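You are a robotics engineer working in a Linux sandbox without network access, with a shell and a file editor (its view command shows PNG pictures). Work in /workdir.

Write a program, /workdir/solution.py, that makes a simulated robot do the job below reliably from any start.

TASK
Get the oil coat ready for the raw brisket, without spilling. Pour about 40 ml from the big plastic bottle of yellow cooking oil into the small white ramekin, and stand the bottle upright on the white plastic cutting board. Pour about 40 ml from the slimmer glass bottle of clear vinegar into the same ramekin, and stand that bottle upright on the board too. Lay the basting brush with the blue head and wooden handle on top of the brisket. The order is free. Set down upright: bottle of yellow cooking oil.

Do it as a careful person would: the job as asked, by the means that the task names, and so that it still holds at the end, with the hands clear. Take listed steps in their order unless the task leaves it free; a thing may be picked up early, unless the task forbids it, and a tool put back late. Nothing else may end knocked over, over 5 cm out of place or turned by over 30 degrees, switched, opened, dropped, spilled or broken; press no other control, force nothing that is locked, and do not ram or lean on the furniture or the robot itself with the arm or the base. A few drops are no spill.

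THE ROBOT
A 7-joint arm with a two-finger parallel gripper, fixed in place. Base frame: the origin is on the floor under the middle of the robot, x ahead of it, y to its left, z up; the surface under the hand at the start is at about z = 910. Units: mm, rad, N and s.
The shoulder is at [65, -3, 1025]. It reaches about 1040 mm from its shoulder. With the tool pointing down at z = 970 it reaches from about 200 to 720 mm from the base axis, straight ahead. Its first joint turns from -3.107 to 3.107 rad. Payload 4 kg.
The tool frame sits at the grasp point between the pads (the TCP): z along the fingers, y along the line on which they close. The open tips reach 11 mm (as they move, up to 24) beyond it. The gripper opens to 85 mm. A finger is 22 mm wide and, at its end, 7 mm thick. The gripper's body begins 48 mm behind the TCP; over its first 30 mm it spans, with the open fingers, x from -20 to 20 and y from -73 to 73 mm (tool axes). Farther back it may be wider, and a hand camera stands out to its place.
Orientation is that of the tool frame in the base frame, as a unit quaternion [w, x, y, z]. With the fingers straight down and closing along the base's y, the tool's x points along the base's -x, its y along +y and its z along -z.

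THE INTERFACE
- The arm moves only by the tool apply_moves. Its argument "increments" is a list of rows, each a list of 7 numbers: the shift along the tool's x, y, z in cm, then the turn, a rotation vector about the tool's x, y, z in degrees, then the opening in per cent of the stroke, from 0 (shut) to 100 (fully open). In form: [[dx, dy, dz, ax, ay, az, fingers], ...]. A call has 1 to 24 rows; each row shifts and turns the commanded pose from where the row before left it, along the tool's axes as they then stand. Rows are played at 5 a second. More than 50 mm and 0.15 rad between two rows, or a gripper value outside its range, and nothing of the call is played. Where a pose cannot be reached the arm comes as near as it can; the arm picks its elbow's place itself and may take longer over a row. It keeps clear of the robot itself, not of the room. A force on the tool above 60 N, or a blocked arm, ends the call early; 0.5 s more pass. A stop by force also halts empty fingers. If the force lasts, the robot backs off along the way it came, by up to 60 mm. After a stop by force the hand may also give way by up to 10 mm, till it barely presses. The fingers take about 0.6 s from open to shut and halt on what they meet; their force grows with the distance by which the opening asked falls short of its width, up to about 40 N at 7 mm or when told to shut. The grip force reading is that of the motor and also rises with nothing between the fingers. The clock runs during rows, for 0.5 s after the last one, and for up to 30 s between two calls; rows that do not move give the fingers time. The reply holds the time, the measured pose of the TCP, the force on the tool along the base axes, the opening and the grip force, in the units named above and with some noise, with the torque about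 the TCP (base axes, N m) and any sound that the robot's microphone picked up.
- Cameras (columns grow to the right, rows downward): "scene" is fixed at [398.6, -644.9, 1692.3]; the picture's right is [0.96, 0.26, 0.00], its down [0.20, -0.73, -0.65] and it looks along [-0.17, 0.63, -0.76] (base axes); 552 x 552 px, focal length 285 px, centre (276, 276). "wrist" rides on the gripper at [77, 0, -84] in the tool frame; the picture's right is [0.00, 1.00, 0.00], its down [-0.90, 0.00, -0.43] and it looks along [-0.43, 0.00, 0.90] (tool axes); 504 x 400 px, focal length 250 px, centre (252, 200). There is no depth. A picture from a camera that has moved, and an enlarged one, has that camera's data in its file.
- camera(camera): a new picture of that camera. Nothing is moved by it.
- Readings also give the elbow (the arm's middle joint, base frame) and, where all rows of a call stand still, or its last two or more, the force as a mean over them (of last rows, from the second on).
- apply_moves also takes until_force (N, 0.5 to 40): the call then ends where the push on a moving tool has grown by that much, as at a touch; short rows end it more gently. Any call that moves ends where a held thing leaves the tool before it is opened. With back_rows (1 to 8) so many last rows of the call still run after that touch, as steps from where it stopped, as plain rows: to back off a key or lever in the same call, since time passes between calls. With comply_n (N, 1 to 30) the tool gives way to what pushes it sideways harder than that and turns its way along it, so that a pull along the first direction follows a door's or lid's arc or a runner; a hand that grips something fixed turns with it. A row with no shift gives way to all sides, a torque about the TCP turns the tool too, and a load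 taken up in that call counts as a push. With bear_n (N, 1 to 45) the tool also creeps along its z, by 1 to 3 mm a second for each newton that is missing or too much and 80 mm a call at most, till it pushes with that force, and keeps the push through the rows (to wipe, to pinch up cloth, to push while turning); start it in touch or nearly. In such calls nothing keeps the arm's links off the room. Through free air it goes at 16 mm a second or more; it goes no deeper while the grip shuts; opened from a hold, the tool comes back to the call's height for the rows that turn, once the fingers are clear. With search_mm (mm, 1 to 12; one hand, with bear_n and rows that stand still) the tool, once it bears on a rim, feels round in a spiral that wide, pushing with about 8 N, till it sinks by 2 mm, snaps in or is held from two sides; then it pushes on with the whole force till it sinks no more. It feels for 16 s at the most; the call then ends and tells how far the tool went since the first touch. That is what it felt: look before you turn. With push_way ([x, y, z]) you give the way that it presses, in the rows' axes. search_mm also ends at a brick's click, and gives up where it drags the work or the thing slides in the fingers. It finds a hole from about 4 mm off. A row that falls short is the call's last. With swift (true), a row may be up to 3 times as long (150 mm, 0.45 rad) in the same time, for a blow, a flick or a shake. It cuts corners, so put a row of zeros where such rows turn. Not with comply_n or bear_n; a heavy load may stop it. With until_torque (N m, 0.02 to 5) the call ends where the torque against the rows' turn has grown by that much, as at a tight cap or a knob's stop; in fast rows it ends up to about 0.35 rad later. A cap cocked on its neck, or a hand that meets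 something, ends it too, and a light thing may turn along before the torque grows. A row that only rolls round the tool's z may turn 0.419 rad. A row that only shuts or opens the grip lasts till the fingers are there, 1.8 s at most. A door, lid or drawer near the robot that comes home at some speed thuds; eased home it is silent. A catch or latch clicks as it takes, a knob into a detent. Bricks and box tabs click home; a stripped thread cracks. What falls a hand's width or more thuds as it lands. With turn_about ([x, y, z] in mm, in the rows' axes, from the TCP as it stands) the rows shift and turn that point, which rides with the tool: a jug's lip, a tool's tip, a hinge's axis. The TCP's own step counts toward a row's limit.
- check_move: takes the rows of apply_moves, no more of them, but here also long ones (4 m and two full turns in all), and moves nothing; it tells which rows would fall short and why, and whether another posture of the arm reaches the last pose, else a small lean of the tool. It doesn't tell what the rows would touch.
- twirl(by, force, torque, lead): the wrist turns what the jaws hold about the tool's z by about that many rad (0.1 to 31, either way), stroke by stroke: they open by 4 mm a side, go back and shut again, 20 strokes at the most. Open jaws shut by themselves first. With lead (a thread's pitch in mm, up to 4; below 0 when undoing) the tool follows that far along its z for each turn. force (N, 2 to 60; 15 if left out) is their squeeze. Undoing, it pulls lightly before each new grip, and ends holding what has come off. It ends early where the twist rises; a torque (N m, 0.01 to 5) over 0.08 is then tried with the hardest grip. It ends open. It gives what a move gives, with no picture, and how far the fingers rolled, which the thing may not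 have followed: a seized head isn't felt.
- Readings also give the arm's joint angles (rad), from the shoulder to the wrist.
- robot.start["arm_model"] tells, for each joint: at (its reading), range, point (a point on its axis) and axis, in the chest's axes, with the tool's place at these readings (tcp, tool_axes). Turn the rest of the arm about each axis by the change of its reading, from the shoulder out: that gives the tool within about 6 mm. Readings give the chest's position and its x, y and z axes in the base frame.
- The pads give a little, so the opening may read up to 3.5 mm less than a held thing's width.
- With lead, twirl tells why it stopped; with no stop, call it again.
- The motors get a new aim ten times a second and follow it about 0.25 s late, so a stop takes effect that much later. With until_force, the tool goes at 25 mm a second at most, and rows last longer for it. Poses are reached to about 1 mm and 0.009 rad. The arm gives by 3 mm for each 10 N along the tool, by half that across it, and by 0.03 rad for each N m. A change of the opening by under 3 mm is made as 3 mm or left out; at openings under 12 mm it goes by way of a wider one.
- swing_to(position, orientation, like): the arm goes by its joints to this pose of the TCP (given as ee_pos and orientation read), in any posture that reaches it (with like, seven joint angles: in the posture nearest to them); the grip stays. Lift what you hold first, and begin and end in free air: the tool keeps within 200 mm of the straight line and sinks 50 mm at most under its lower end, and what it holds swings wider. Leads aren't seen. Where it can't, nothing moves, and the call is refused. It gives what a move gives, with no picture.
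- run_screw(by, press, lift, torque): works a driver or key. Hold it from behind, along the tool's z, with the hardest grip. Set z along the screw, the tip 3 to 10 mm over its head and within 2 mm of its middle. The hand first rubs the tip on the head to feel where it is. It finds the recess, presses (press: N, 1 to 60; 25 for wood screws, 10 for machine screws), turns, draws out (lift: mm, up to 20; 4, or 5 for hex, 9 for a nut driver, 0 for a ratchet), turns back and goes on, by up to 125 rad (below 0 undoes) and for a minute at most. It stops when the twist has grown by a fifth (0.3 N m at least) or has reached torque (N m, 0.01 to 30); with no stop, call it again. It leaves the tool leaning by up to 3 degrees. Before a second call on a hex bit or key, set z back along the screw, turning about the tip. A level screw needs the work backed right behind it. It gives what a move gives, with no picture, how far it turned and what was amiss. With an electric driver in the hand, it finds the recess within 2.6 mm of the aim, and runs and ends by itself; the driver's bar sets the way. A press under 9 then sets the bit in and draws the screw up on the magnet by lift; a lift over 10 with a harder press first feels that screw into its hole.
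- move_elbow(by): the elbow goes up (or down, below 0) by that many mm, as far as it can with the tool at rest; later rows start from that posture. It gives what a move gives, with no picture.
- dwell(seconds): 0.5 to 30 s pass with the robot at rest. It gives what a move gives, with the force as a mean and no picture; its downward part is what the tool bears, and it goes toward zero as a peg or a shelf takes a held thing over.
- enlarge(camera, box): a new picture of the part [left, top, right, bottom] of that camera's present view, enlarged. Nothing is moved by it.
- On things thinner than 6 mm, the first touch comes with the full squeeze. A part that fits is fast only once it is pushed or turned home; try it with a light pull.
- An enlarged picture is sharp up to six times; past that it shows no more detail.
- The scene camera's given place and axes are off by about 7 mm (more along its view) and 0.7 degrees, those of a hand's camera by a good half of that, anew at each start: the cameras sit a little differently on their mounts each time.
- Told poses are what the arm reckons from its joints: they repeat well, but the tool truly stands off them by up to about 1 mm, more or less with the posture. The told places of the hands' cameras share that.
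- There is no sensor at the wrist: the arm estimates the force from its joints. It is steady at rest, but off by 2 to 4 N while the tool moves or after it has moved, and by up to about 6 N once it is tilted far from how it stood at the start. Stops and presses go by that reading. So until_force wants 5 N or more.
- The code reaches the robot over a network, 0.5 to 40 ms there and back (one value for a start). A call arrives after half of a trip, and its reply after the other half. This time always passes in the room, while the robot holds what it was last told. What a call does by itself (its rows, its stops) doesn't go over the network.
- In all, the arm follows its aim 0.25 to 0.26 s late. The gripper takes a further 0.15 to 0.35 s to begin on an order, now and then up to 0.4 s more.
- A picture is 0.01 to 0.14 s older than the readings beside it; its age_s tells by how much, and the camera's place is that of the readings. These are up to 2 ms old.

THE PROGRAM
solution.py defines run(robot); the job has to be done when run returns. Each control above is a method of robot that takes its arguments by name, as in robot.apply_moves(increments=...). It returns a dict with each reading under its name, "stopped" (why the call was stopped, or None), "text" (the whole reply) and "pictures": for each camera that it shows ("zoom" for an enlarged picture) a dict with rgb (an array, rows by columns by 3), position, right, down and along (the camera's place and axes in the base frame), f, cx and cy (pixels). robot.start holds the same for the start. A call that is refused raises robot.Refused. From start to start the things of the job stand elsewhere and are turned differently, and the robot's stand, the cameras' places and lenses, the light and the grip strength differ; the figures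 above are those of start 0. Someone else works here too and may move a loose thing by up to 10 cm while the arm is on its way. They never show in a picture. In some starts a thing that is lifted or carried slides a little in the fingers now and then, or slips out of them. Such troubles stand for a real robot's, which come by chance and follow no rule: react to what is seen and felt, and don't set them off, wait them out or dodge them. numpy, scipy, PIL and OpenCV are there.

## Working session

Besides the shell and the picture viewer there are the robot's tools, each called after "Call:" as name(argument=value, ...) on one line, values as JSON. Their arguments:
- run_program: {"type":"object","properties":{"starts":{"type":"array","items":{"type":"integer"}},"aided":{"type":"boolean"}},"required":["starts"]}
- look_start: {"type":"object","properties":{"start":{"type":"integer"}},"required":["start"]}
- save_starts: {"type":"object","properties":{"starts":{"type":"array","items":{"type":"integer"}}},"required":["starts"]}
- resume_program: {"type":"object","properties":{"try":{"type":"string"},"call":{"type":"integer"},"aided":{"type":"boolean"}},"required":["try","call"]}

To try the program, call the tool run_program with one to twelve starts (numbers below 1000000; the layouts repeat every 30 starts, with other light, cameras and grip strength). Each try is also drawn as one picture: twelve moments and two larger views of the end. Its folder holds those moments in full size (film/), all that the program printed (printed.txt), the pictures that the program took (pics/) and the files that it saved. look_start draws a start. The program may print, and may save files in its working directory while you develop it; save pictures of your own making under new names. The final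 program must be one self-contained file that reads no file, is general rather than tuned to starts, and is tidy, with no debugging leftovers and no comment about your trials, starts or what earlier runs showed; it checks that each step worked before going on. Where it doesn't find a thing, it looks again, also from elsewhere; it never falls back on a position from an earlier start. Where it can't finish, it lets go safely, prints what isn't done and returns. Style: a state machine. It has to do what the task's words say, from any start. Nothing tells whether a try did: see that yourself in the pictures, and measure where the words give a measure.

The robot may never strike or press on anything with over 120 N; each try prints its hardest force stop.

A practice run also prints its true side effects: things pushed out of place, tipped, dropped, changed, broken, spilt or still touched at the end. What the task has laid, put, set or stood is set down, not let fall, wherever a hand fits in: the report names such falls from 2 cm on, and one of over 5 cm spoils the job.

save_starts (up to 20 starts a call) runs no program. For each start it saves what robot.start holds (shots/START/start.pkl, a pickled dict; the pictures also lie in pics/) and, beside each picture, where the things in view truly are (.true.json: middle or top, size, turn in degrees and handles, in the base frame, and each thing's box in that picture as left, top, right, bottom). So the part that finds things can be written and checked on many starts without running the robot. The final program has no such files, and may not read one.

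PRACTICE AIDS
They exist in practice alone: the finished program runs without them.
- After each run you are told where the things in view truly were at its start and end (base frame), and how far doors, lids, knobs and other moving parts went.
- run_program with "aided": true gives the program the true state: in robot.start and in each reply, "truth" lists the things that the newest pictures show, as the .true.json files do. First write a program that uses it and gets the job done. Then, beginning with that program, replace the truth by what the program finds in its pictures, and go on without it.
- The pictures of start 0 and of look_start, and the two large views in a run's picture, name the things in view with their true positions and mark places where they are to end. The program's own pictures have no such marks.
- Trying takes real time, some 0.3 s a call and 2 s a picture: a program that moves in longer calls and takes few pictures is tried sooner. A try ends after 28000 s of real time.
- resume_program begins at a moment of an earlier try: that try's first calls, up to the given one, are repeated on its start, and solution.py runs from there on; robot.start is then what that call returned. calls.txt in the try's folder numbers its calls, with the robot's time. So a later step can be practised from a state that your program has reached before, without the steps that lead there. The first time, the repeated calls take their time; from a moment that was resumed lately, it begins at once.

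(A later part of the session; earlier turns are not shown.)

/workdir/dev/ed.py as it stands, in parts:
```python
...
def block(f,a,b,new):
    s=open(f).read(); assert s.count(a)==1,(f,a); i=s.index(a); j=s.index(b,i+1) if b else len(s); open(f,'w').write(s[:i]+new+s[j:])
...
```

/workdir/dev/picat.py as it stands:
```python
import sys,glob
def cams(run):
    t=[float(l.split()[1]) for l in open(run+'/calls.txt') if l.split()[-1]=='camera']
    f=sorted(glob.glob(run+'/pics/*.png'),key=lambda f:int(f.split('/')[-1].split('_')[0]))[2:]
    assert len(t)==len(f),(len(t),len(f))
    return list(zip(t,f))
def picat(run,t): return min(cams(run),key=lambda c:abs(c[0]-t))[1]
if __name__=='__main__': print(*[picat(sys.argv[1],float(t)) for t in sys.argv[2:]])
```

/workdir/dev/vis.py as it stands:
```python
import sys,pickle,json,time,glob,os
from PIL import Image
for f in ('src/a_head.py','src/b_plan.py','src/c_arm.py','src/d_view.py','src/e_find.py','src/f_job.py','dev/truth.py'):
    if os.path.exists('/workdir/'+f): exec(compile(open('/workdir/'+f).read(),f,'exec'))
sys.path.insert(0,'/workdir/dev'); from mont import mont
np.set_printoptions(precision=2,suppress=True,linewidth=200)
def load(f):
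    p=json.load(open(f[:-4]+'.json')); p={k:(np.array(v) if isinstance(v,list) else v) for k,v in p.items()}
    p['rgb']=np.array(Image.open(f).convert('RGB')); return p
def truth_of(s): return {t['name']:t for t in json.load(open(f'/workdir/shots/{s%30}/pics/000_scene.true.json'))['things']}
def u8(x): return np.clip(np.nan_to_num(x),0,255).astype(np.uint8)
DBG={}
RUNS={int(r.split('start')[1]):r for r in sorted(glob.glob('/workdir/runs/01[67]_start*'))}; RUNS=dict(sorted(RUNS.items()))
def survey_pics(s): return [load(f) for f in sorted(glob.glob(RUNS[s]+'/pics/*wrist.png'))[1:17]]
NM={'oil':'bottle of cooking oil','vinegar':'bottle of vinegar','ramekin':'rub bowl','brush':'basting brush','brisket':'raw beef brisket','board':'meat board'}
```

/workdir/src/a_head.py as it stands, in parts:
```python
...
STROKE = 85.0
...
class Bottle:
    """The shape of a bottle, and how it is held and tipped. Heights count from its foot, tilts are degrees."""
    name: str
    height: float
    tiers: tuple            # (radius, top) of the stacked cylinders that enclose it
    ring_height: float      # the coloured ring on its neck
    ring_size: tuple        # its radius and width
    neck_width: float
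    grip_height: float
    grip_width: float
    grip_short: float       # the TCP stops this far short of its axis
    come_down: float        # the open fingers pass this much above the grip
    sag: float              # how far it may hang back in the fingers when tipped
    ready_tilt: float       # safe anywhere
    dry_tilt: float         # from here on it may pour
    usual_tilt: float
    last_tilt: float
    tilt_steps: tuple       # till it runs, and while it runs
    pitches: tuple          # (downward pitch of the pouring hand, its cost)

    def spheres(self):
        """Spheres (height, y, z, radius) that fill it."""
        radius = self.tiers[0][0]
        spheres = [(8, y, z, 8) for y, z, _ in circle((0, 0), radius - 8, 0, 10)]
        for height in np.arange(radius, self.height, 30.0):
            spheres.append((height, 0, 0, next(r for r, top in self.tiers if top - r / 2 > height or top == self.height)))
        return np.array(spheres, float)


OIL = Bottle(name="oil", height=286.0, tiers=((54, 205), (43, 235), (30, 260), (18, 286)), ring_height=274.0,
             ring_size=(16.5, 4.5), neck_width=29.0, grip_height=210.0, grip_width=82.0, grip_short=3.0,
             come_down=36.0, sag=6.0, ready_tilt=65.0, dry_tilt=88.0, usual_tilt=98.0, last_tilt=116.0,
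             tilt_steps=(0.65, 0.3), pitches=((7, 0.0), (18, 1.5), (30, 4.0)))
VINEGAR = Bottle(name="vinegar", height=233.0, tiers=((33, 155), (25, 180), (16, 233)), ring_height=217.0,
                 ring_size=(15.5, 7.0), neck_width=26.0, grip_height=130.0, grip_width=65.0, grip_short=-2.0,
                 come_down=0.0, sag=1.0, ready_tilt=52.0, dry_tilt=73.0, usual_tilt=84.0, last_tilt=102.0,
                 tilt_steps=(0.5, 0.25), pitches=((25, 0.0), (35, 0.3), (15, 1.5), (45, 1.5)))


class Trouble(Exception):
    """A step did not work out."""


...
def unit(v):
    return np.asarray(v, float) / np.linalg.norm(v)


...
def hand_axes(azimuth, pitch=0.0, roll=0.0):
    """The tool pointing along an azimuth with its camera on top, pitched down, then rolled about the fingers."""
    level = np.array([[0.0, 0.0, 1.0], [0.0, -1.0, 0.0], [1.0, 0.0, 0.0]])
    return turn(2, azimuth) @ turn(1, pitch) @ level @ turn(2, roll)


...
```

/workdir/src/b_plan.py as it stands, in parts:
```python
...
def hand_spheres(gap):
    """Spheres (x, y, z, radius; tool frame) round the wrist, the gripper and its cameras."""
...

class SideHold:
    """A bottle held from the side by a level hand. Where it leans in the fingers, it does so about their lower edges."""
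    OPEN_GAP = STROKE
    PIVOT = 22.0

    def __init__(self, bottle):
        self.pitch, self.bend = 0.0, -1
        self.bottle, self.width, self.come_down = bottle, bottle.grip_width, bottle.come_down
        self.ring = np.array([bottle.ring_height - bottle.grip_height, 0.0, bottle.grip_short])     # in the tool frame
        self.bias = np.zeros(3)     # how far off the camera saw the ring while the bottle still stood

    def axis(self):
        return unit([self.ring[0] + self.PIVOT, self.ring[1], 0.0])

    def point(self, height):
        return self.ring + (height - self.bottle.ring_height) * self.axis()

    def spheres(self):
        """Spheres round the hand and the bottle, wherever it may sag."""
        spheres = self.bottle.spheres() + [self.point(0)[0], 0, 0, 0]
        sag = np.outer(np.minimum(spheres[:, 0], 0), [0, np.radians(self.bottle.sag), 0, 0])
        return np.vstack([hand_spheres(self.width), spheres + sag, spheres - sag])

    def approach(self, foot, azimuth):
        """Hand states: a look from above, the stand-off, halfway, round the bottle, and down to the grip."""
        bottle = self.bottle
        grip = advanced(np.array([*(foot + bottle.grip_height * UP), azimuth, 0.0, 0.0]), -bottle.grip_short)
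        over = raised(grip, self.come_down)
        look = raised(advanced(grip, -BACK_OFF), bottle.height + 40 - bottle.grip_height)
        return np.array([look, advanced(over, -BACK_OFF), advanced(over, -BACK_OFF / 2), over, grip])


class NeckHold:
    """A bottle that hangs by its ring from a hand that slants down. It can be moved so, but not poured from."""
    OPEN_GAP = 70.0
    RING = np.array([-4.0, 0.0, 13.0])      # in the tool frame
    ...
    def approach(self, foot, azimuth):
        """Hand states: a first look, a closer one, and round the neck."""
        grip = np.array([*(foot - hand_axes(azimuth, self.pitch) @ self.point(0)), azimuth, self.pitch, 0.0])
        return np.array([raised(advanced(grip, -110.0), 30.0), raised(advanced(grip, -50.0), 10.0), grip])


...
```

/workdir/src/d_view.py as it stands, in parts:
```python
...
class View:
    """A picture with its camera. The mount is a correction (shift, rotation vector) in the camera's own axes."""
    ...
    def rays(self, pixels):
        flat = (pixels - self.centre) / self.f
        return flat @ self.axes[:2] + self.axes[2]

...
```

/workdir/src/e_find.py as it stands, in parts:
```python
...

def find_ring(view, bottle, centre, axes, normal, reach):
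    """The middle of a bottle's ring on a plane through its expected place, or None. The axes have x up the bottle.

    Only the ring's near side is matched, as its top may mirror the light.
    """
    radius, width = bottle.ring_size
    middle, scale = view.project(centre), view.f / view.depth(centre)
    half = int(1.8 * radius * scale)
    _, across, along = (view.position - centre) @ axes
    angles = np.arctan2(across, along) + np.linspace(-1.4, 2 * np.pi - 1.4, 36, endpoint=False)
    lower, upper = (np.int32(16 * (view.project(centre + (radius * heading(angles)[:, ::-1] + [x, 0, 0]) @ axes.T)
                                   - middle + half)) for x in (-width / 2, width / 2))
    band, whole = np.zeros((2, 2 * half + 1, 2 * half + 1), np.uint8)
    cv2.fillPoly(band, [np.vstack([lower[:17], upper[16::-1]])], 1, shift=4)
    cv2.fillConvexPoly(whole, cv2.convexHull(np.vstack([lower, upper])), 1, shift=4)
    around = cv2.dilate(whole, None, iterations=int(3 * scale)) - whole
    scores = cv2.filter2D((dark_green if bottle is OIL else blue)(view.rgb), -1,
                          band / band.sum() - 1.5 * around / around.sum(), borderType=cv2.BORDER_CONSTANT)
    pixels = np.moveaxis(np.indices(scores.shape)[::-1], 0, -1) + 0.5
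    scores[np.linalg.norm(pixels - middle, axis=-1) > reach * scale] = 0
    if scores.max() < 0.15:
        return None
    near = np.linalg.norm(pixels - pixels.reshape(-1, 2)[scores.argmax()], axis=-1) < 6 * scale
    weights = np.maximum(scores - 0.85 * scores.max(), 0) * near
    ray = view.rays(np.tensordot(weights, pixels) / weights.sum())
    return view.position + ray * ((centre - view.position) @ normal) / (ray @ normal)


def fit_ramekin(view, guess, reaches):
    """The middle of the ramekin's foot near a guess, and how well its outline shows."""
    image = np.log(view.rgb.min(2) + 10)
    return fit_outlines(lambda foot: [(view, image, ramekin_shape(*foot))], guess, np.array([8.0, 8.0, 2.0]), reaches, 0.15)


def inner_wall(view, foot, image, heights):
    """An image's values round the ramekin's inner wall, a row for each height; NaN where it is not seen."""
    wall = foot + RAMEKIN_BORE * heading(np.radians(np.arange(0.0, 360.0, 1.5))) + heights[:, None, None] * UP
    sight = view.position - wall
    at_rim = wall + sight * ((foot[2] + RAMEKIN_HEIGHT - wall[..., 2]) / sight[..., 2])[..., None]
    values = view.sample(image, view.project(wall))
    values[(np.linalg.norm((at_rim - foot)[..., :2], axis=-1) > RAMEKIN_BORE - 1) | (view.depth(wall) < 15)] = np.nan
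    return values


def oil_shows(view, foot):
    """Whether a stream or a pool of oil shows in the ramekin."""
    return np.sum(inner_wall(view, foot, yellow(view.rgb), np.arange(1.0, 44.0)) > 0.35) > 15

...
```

Call:
resume_program(try="026_start8", call=110, aided=true)

```text
start 8: the program ran to its end; ended at 234 s after 36 calls; force stops 0; side effects: oil is still touched; picture: runs/027_start8/film.png
truly, at the start (base frame, mm): bottle of cooking oil middle [426.0, 211.0, 1053.0], turned 60.0 degrees; rub bowl middle [326.0, 47.0, 933.0], turned 84.0 degrees; meat board top [350.0, 540.0, 921.0], turned 90.0 degrees; bottle of vinegar middle [340.0, 313.0, 1026.0], turned 90.0 degrees; basting brush middle [500.0, 350.0, 916.0], turned 90.0 degrees; raw beef brisket middle [485.0, -171.0, 932.0]; plastic board middle [350.0, 540.0, 915.0], turned 90.0 degrees
truly, at the end (base frame, mm): bottle of cooking oil middle [428.0, 197.0, 1294.0], turned 67.0 degrees; rub bowl middle [326.0, 47.0, 933.0], turned 84.0 degrees; meat board top [350.0, 540.0, 921.0], turned 90.0 degrees; bottle of vinegar middle [340.0, 313.0, 1026.0], turned 90.0 degrees; basting brush middle [500.0, 350.0, 916.0], turned 90.0 degrees; raw beef brisket middle [485.0, -171.0, 932.0]; roll of paper towels middle [742.0, 170.0, 1069.0], turned 90.0 degrees; salt canister middle [500.0, 10.0, 989.0], turned 90.0 degrees; paper towel on the roll middle [741.0, 142.0, 1066.0], its own corners [[817.0, 179.0, 930.0], [837.0, 158.0, 1200.0], [693.0, 198.0, 1201.0], [693.0, 198.0, 930.0]], 5% lying open
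truly, parts that move: salt dial turns from -90 (shut) to 120 (open) degrees: 0 at the start, 0 to 0 on the way, 0 at the end
start 194.2 [-70.1  -0.4   0.2] tilt 0 gap 83.2
up 199.4 [-69.8  -0.2  -0.5] tilt 0 gap 83.2
0 20 202.1 [-72.    1.4  -0.8] tilt 19 gap 82.9
0 35 204.5 [-74.3   5.3  -2.8] tilt 29 gap 80.9
0 50 206.8 [-75.8   8.5  -4.9] tilt 42 gap 80.0
0 65 209.2 [-76.5   9.2  -5.2] tilt 56 gap 80.0
0 50 211.6 [-76.2   9.2  -5.5] tilt 41 gap 80.0
0 35 213.9 [-76.5   9.2  -4.8] tilt 26 gap 80.0
0 20 216.3 [-76.5   8.9  -5.2] tilt 12 gap 79.5
0 0 219.0 [-79.    6.5  -3.7] tilt 7 gap 77.7
7 20 221.3 [-79.6   6.1  -2.5] tilt 17 gap 76.8
7 35 223.0 [-80.3   5.9  -2.2] tilt 31 gap 76.8
7 50 224.6 [-80.5   5.9  -2.1] tilt 45 gap 76.8
7 65 226.1 [-80.6   5.8  -2.4] tilt 59 gap 76.8
7 50 227.7 [-79.6   5.9  -2.3] tilt 45 gap 76.8
7 35 229.3 [-80.3   5.7  -1.9] tilt 31 gap 76.8
7 20 231.0 [-80.6   5.9  -2.1] tilt 17 gap 76.8
7 0 232.7 [-79.8   5.7  -2.4] tilt 11 gap 76.8
t: 233.8
ee_pos: [427.5, 210.6, 1373.7]
orientation: [-0.368, 0.623, 0.415, 0.551]
force: [1.5, 0.3, -2.8]
mean force: [1.22, 0.52, -2.04]
torque: [-0.26, -0.17, 0.15]
finger_gap: 76.8
gripper_force: 19.6
joint angles: [-0.424, -0.124, -0.115, 1.791, 1.67, -1.477, -1.487]
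elbow: [10.0, 17.0, 1442.0]
chest position: [-0.0, 0.1, 1024.7]
chest axes: [[1.0, 0.0, 0.0], [0.0, 1.0, 0.0], [0.0, 0.0, 1.0]]
```

```bash
cd /workdir; cat > dev/e3.py <<'E'
import sys; sys.path.insert(0,'dev'); from ed import *
sub(A,'''    sag: float              # how far it may hang back in the fingers when tipped
''','''    hinges: tuple           # how far below the TCP it turns in the fingers: sideways, and to and fro
    sag: float              # how far it may hang back in the fingers when tipped
''')
sub(A,'''    pitches: tuple          # (downward pitch of the pouring hand, its cost)
''','''    pitches: tuple          # (downward pitch of the pouring hand, its cost)
    early_pitch: float      # the share of that pitch which the grip bears while the liquid lies at the foot
''')
block(A,'OIL = Bottle(','class Trouble','''OIL = Bottle(name="oil", height=286.0, tiers=((54, 205), (43, 235), (30, 260), (18, 286)), ring_height=274.0,
             ring_size=(16.5, 4.5), neck_width=29.0, grip_height=210.0, grip_width=82.0, grip_short=3.0,
             come_down=36.0, hinges=(30.0, 11.0), sag=8.0, ready_tilt=65.0, dry_tilt=87.0, usual_tilt=97.0,
             last_tilt=116.0, tilt_steps=(0.65, 0.3), pitches=((7, 0.0), (18, 2.0), (30, 5.0)), early_pitch=0.0)
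VINEGAR = Bottle(name="vinegar", height=233.0, tiers=((33, 155), (25, 180), (16, 233)), ring_height=217.0,
                 ring_size=(15.5, 7.0), neck_width=26.0, grip_height=128.0, grip_width=65.0, grip_short=-2.0,
                 come_down=0.0, hinges=(0.0, 0.0), sag=1.0, ready_tilt=52.0, dry_tilt=74.0, usual_tilt=84.0,
                 last_tilt=102.0, tilt_steps=(0.5, 0.25), pitches=((25, 0.0), (35, 1.2), (15, 1.5), (45, 4.0)),
                 early_pitch=0.4)


''')
block(B,'class SideHold:','    def approach(self, foot, azimuth):\n        """Hand states: a look from above','''class SideHold:
    """A bottle held from the side by a level hand. It may slide and turn in the fingers; its ring shows how."""
    OPEN_GAP = STROKE

    def __init__(self, bottle):
        self.pitch, self.bend = 0.0, -1
        self.bottle, self.width, self.come_down = bottle, bottle.grip_width, bottle.come_down
        self.ring = np.array([bottle.ring_height - bottle.grip_height, 0.0, bottle.grip_short])     # in the tool frame
        self.bias = np.zeros(3)     # how far off the camera saw the ring while the bottle still stood

    def axis(self, ring=None):
        """Up the bottle, in the tool frame."""
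        x, y, z = self.ring if ring is None else ring
        return unit([1.0, y / (x + self.bottle.hinges[0]), (z - self.bottle.grip_short) / (x + self.bottle.hinges[1])])

    def upright(self, ring=None):
        """The hand's pitch and roll at which the bottle stands straight."""
        x, y, z = self.axis(ring)
        return -np.arcsin(z), -np.arctan2(y, x)

    def frame(self, ring=None):
        """The bottle's axes in the tool frame, x up the bottle."""
        return hand_axes(0.0, *self.upright(ring)).T @ hand_axes(0.0)

    def point(self, height):
        return self.ring + (height - self.bottle.ring_height) * self.axis()

    def spheres(self):
        """Spheres round the hand and the bottle, wherever it may yet sag."""
        spheres = self.bottle.spheres()
        spheres[:, :3] = self.point(0) + spheres[:, :3] @ self.frame().T
        sag = np.outer(np.minimum(spheres[:, 0], 0), [0, max(0.02, np.radians(self.bottle.sag) - abs(self.axis()[1])), 0, 0])
        return np.vstack([hand_spheres(self.width), spheres + sag, spheres - sag])

''')
block(E,'def find_ring(','    radius, width = bottle.ring_size','''def find_ring(view, bottle, centre, axes, normal, reach):
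    """The middle of a bottle's ring on a plane through its expected place, and how well it matches at that size.

    The axes have x up the bottle. Only the ring's near side is matched, as its top may mirror the light.
    """
''')
block(E,'''    if scores.max() < 0.15:
        return None
''','def fit_ramekin','''    if scores.max() < 0.15:
        return None, 0.0
    near = np.linalg.norm(pixels - pixels.reshape(-1, 2)[scores.argmax()], axis=-1) < 6 * scale
    weights = np.maximum(scores - 0.85 * scores.max(), 0) * near
    ray = view.rays(np.tensordot(weights, pixels) / weights.sum())
    return view.position + ray * ((centre - view.position) @ normal) / (ray @ normal), scores.max()


def find_held_ring(view, hold, tcp, axes, searches):
    """Where the ring of a held bottle shows in the tool frame, or None. Its size in the picture tells how near it is.

    Each search is a reach across the line of sight and the shifts along it to try, from the last result on.
    """
    ring = tcp + axes @ (hold.ring + hold.bias)
    for reach, shifts in searches:
        trials = [ring + shift * unit(ring - view.position) for shift in shifts]
        finds = [find_ring(view, hold.bottle, trial, axes @ hold.frame((trial - tcp) @ axes - hold.bias), view.axes[2], reach)
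                 for trial in trials]
        best = max(score for _, score in finds)
        if best == 0:
            return None
        places, weights = zip(*[(place, score - 0.96 * best) for place, score in finds if score > 0.96 * best])
        ring = np.average(places, axis=0, weights=weights)
    return (ring - tcp) @ axes


''')
E
python3 dev/e3.py; cat > dev/t32.py <<'E'
exec(open('/workdir/dev/vis.py').read())
from picat import cams
np.set_printoptions(precision=1)
FULL=((25,np.arange(-36,19,6)),(6,np.arange(-8,9,2)))
for run in sys.argv[1:]:
  D=pickle.load(open(run+'/looks.pkl','rb')); C=cams(run); print(run); hold=None; n=0
  for i,d in enumerate(D[:len(C)]):
    nxt=D[i+1] if i+1<len(D) else d
    if abs(d['axes'][2,2])>0.69: hold=None; continue
    first=d['state']=='grasp' and d['bottle'] is None and nxt['bottle'] is not None
    if not first and (d['bottle'] is None or hold is None): hold=None; continue
    n+=1
    if d['state']=='pour' and nxt['state']=='pour' and D[i-2]['state']=='pour' and n%14: continue
    v=View(load(C[i][1]),d['mount'],d['balance'])
    if first: hold=SideHold(OIL if nxt['bottle']=='oil' else VINEGAR)
    b=hold.bottle; c,_,tilt=d['truth'][NM[b.name]]; mid=d['axes'].T@(c-d['tcp']); t0=time.process_time()
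    if first: hold.ring[0]=mid[0]+b.ring_height-b.height/2; m0=mid-hold.point(b.height/2)
    r=find_held_ring(v,hold,d['tcp'],d['axes'],FULL)
    if r is None: print('  ',d['t'],'none'); continue
    if first: hold.bias=r-hold.ring; print(' ',b.name,'bias',hold.bias,'true off',m0)
    hold.ring=r-hold.bias
    print('   %5.1f %-5s'%(d['t'],d['state']),hold.ring,'upright',np.degrees(hold.upright()),'mid err',hold.point(b.height/2)+m0-mid,'tilt %.1f true %s'%(np.degrees(np.arccos((d['axes']@hold.axis())[2])),tilt),'cpu %.2f'%(time.process_time()-t0))
E
python3 dev/t32.py runs/026_start22 runs/026_start8 runs/026_start5 runs/026_start13
```

```text
runs/026_start22
  oil bias [-2.8  1.   1.3] true off [-0.   0.4 -2.7]
   126.4 grasp [60.4  0.   3. ] upright [-0. -0.] mid err [ 0.  0. -0.] tilt nan true 0 cpu 0.48
   127.8 grasp [60.8 -0.2  3.6] upright [-0.5  0.1] mid err [ 0.6  0.8 -0.2] tilt 0.5 true 0 cpu 0.32
   137.6 pour  [60.6 -1.3  3.6] upright [-0.5  0.8] mid err [ 0.2  1.3 -0.1] tilt 64.0 true 65 cpu 0.29
   142.6 pour  [59.5 -2.5  5.8] upright [-2.3  1.6] mid err [-0.3  1.2 -1.4] tilt 86.5 true 88 cpu 0.32
   150.8 pour  [59.6 -2.3  5.6] upright [-2.1  1.5] mid err [-0.7  1.  -2. ] tilt 92.4 true 93 cpu 0.28
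   164.1 pour  [59.8 -2.2  5.4] upright [-2.   1.4] mid err [-1.   0.8 -1.7] tilt 90.3 true 91 cpu 0.32
   178.3 stand [55.4 -6.6  5.5] upright [-2.1  4.4] mid err [-0.5 -0.4 -1.2] tilt 4.3 true 4 cpu 0.27
  vinegar bias [-2.1  1.   0.9] true off [ 0.  -0.   0.1]
   205.2 grasp [89.  0. -2.] upright [-0. -0.] mid err [0. 0. 0.] tilt 0.0 true 0 cpu 0.29
   206.6 grasp [88.6  0.1 -2.3] upright [ 0.2 -0.1] mid err [-0.2  0.3 -0.2] tilt 0.2 true 0 cpu 0.27
   216.1 pour  [ 83.9  -3.9 -32.2] upright [19.8  2.7] mid err [ 2.7 -0.4 -0.6] tilt 36.7 true 37 cpu 0.34
   221.3 pour  [ 84.1  -4.4 -32.3] upright [19.8  3. ] mid err [ 3.2  0.5 -0.5] tilt 59.6 true 60 cpu 0.45
   229.4 pour  [ 84.1  -5.  -32. ] upright [19.6  3.4] mid err [ 2.7 -0.3 -0.7] tilt 62.3 true 63 cpu 0.44
   240.9 pour  [ 84.2  -4.7 -32.7] upright [20.   3.2] mid err [ 3.   0.  -0.4] tilt 68.5 true 69 cpu 0.45
   252.6 pour  [ 84.2  -4.6 -32.3] upright [19.8  3.1] mid err [ 2.8 -0.4 -0.8] tilt 70.2 true 71 cpu 0.49
   264.0 pour  [ 83.9  -4.7 -32.7] upright [20.1  3.2] mid err [ 2.9 -0.1 -0.6] tilt 71.5 true 72 cpu 0.47
   275.5 pour  [ 84.2  -4.7 -32.9] upright [20.1  3.2] mid err [ 3.1 -0.5 -1. ] tilt 73.3 true 74 cpu 0.46
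   287.1 pour  [ 84.   -4.8 -33.3] upright [20.4  3.3] mid err [ 3.5 -0.1 -0.7] tilt 74.8 true 75 cpu 0.47
   300.8 pour  [ 83.9  -4.7 -34.6] upright [21.2  3.2] mid err [3.8 0.2 0. ] tilt 71.5 true 72 cpu 0.47
   314.6 pour  [ 83.3  -4.7 -34.5] upright [21.3  3.2] mid err [ 3.5  0.2 -0.4] tilt 72.5 true 73 cpu 0.59
   316.2 pour  [ 83.3  -4.7 -34.6] upright [21.3  3.2] mid err [ 3.5  0.2 -0.4] tilt 72.5 true 73 cpu 0.56
   328.6 stand [ 78.6  -3.6 -40.8] upright [26.3  2.6] mid err [2.2 0.5 0. ] tilt 25.8 true 25 cpu 0.54
   338.5 stand [ 78.5  -3.5 -41.1] upright [26.5  2.6] mid err [2.6 0.9 0.1] tilt 26.6 true 25 cpu 0.88
   346.7 stand [ 78.6  -3.3 -40.9] upright [26.3  2.4] mid err [ 1.9 -0.5 -0.1] tilt 26.4 true 25 cpu 0.93
   354.8 stand [ 77.4  -0.  -39.4] upright [25.8  0. ] mid err [3.4 0.4 0.7] tilt 25.9 true 24 cpu 0.88
   362.6 stand [ 77.3   0.  -39.9] upright [26.1 -0. ] mid err [4.3 0.2 1.1] tilt 26.1 true 24 cpu 0.69
runs/026_start8
  oil bias [-1.2  2.8  2.1] true off [-0.  -0.  -2.5]
   192.8 grasp [60.6  0.   3. ] upright [-0. -0.] mid err [0. 0. 0.] tilt 0.1 true 0 cpu 0.30
   194.2 grasp [60.5  0.1  4.8] upright [-1.5 -0. ] mid err [-0.5  0.4 -1.3] tilt 1.3 true 0 cpu 0.28
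   204.4 pour  [ 52.6 -16.2  -1.4] upright [ 3.9 11.1] mid err [ 2.4 -2.5  8.4] tilt 53.5 true 54 cpu 0.30
   209.5 pour  [ 49.1 -18.    4.9] upright [-1.8 12.9] mid err [ 0.1 -0.5  1.5] tilt 75.5 true 77 cpu 0.30
   222.8 stand [ 45.7 -10.2   7.1] upright [-4.1  7.7] mid err [-1.9 -1.2 -3. ] tilt 8.5 true 8 cpu 0.28
  oil bias [-2.9  4.4 11.4] true off [-0.  -0.2  1. ]
   323.2 grasp [61.  0.  3.] upright [-0. -0.] mid err [0. 0. 0.] tilt nan true 1 cpu 0.44
   324.6 grasp [62.6  0.3  4.5] upright [-1.2 -0.2] mid err [ 1.1 -0.1 -1.2] tilt 1.2 true 1 cpu 0.30
   337.0 pour  [ 55.9 -14.1 -23.3] upright [21.2  9.3] mid err [11.7 -3.3  3.8] tilt 54.9 true 55 cpu 0.31
   342.1 pour  [ 52.6 -15.5 -19.3] upright [19.  10.6] mid err [ 7.5 -2.1  2.5] tilt 76.0 true 77 cpu 0.30
   357.6 stand [50.3 -7.9 -4.4] upright [6.9 5.6] mid err [ 2.9 -1.   0.9] tilt 8.8 true 6 cpu 0.29
runs/026_start5
  oil bias [-1.7  1.3  0.5] true off [ 0.   0.2 -1. ]
    86.0 grasp [63.1  0.   3. ] upright [-0. -0.] mid err [0. 0. 0.] tilt 0.3 true 0 cpu 0.28
    87.4 grasp [62.7 -0.6  3.4] upright [-0.3  0.4] mid err [-0.6  0.9 -0.9] tilt 0.8 true 0 cpu 0.28
    93.5 pour  [ 56.1 -10.  -17.7] upright [17.   6.6] mid err [ 4.8 -2.8  0.1] tilt 57.6 true 56 cpu 0.37
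    98.6 pour  [ 51.4 -10.8 -12. ] upright [13.4  7.6] mid err [-1.6 -0.5 -3.1] tilt 78.9 true 78 cpu 0.40
   111.0 stand [54.  -8.3 -0.6] upright [3.1 5.7] mid err [ 0.9 -0.7 -4.2] tilt 6.3 true 7 cpu 0.39
  oil bias [-2.8 -0.2  4.8] true off [ 0.   0.2 -1.3]
   215.8 grasp [62.5  0.   3. ] upright [-0. -0.] mid err [0. 0. 0.] tilt 0.0 true 0 cpu 0.37
   217.2 grasp [62.7 -0.1  5.1] upright [-1.7  0. ] mid err [-0.2  0.4 -2.1] tilt 1.7 true 0 cpu 0.27
   226.5 pour  [62.  -1.1  1.2] upright [1.4 0.7] mid err [-0.  -0.9  0.5] tilt 63.7 true 64 cpu 0.28
   231.6 pour  [61.1 -1.4  3.7] upright [-0.6  0.9] mid err [-1.   0.2 -1.7] tilt 87.3 true 87 cpu 0.29
   235.9 pour  [60.9 -1.3  4. ] upright [-0.8  0.8] mid err [-1.1  0.2 -2. ] tilt 89.9 true 89 cpu 0.26
   248.1 pour  [60.  -1.3  5.3] upright [-1.8  0.8] mid err [-1.  -0.3 -3.3] tilt 97.8 true 97 cpu 0.32
   254.3 pour  [60.6 -1.3  4.3] upright [-1.   0.8] mid err [-1.7  0.2 -2.1] tilt 92.6 true 92 cpu 0.27
   267.4 stand [61.5 -2.1  4.1] upright [-0.9  1.3] mid err [ 0.5 -0.2 -1.6] tilt 1.3 true 1 cpu 0.43
  vinegar bias [-0.4  0.3  5.7] true off [-0.   0.3 -2.9]
   293.5 grasp [88.6  0.  -2. ] upright [-0. -0.] mid err [0. 0. 0.] tilt 0.1 true 0 cpu 0.31
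   294.9 grasp [90.2 -6.3 12.6] upright [-9.1  4. ] mid err [ 2.2  1.1 -1.6] tilt 10.0 true 0 cpu 0.31
   299.7 pour  [89.  -4.7  8.6] upright [-6.8  3. ] mid err [ 0.9  1.2 -1.5] tilt 52.9 true 51 cpu 0.28
   304.4 pour  [89.1  3.5  9.6] upright [-7.4 -2.3] mid err [ 1.1  0.3 -1.6] tilt 78.3 true 73 cpu 0.28
   308.7 pour  [89.2  4.  11. ] upright [-8.3 -2.5] mid err [ 1.7  0.4 -2.2] tilt 79.5 true 73 cpu 0.28
   320.9 pour  [89.1  3.7 10.3] upright [-7.9 -2.3] mid err [ 0.7 -0.2 -2.1] tilt 86.0 true 80 cpu 0.31
   333.0 pour  [89.2  3.8 10.5] upright [-7.9 -2.4] mid err [ 1.7 -0.6 -2. ] tilt 91.6 true 86 cpu 0.31
   343.2 pour  [89.3  3.1  9.3] upright [-7.2 -2. ] mid err [ 0.7  0.2 -1.4] tilt 86.3 true 81 cpu 0.38
   351.7 stand [90.6  5.6 21.9] upright [-14.7  -3.5] mid err [ 4.9 -0.2 -2.5] tilt 15.2 true 0 cpu 0.29
runs/026_start13
  oil bias [-3.4  0.3  2.7] true off [ 0.  -0.3 -2. ]
    92.8 grasp [63.5  0.   3. ] upright [-0. -0.] mid err [ 0.  0. -0.] tilt 0.0 true 0 cpu 0.29
    94.2 grasp [62.7  0.4  5.6] upright [-2.  -0.3] mid err [-1.  -1.2 -1.3] tilt 2.0 true 0 cpu 0.29
   100.3 pour  [63.3 -0.2  5.8] upright [-2.1  0.1] mid err [ 0.1 -0.6 -1.7] tilt 64.4 true 64 cpu 0.28
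   105.3 pour  [63.1 -0.9  6.1] upright [-2.4  0.6] mid err [ 0.3 -0.5 -2.4] tilt 87.6 true 88 cpu 0.27
   113.3 pour  [63.1 -1.4  6.3] upright [-2.5  0.8] mid err [-0.5 -0.  -2.1] tilt 93.1 true 94 cpu 0.28
   127.2 pour  [63.2 -1.4  6.3] upright [-2.5  0.8] mid err [ 0.4  0.2 -2.8] tilt 90.7 true 91 cpu 0.27
   128.8 pour  [63.2 -1.1  6.3] upright [-2.5  0.7] mid err [ 0.4  0.1 -2.7] tilt 90.8 true 91 cpu 0.29
   141.1 stand [53.2 -5.3 -4. ] upright [6.2 3.7] mid err [ 1.8 -0.9 -3.6] tilt 7.2 true 8 cpu 0.27
  vinegar bias [-3.9  1.3  2.6] true off [ 0.  -0.4 -2.9]
   246.2 grasp [91.7  0.  -2. ] upright [-0. -0.] mid err [0. 0. 0.] tilt 0.0 true 0 cpu 0.31
   247.5 grasp [92.7  4.8 16.3] upright [-11.2  -3. ] mid err [ 4.  -0.6 -1.4] tilt 11.5 true 0 cpu 0.26
   252.5 pour  [92.8 -3.3 17.3] upright [-11.8   2. ] mid err [ 4.4 -1.  -1.4] tilt 60.4 true 52 cpu 0.27
   257.1 pour  [92.9 -3.5 20.4] upright [-13.6   2.2] mid err [ 5.1 -0.6 -1.5] tilt 81.3 true 73 cpu 0.26
   262.7 pour  [93.  -3.6 20.9] upright [-13.8   2.2] mid err [ 5.6 -0.3 -1. ] tilt 82.9 true 74 cpu 0.25
   273.9 pour  [92.7  5.8 25. ] upright [-16.2  -3.6] mid err [ 6.2 -0.6 -0.9] tilt 85.3 true 81 cpu 0.26
   287.6 pour  [93.1  7.4 29.1] upright [-18.4  -4.5] mid err [ 7.4 -0.8 -0.5] tilt 83.6 true 79 cpu 0.27
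   297.9 pour  [93.   8.1 31.3] upright [-19.6  -5. ] mid err [ 8.  -1.  -0.1] tilt 84.9 true 80 cpu 0.29
   311.7 stand [94.   9.4 36.4] upright [-22.1  -5.7] mid err [11.  -0.2  1.2] tilt 23.0 true 0 cpu 0.25/workdir/dev/t32.py:22: RuntimeWarning: invalid value encountered in arccos
  print('   %5.1f %-5s'%(d['t'],d['state']),hold.ring,'upright',np.degrees(hold.upright()),'mid err',hold.point(b.height/2)+m0-mid,'tilt %.1f true %s'%(np.degrees(np.arccos((d['axes']@hold.axis())[2])),tilt),'cpu %.2f'%(time.process_time()-t0))
```

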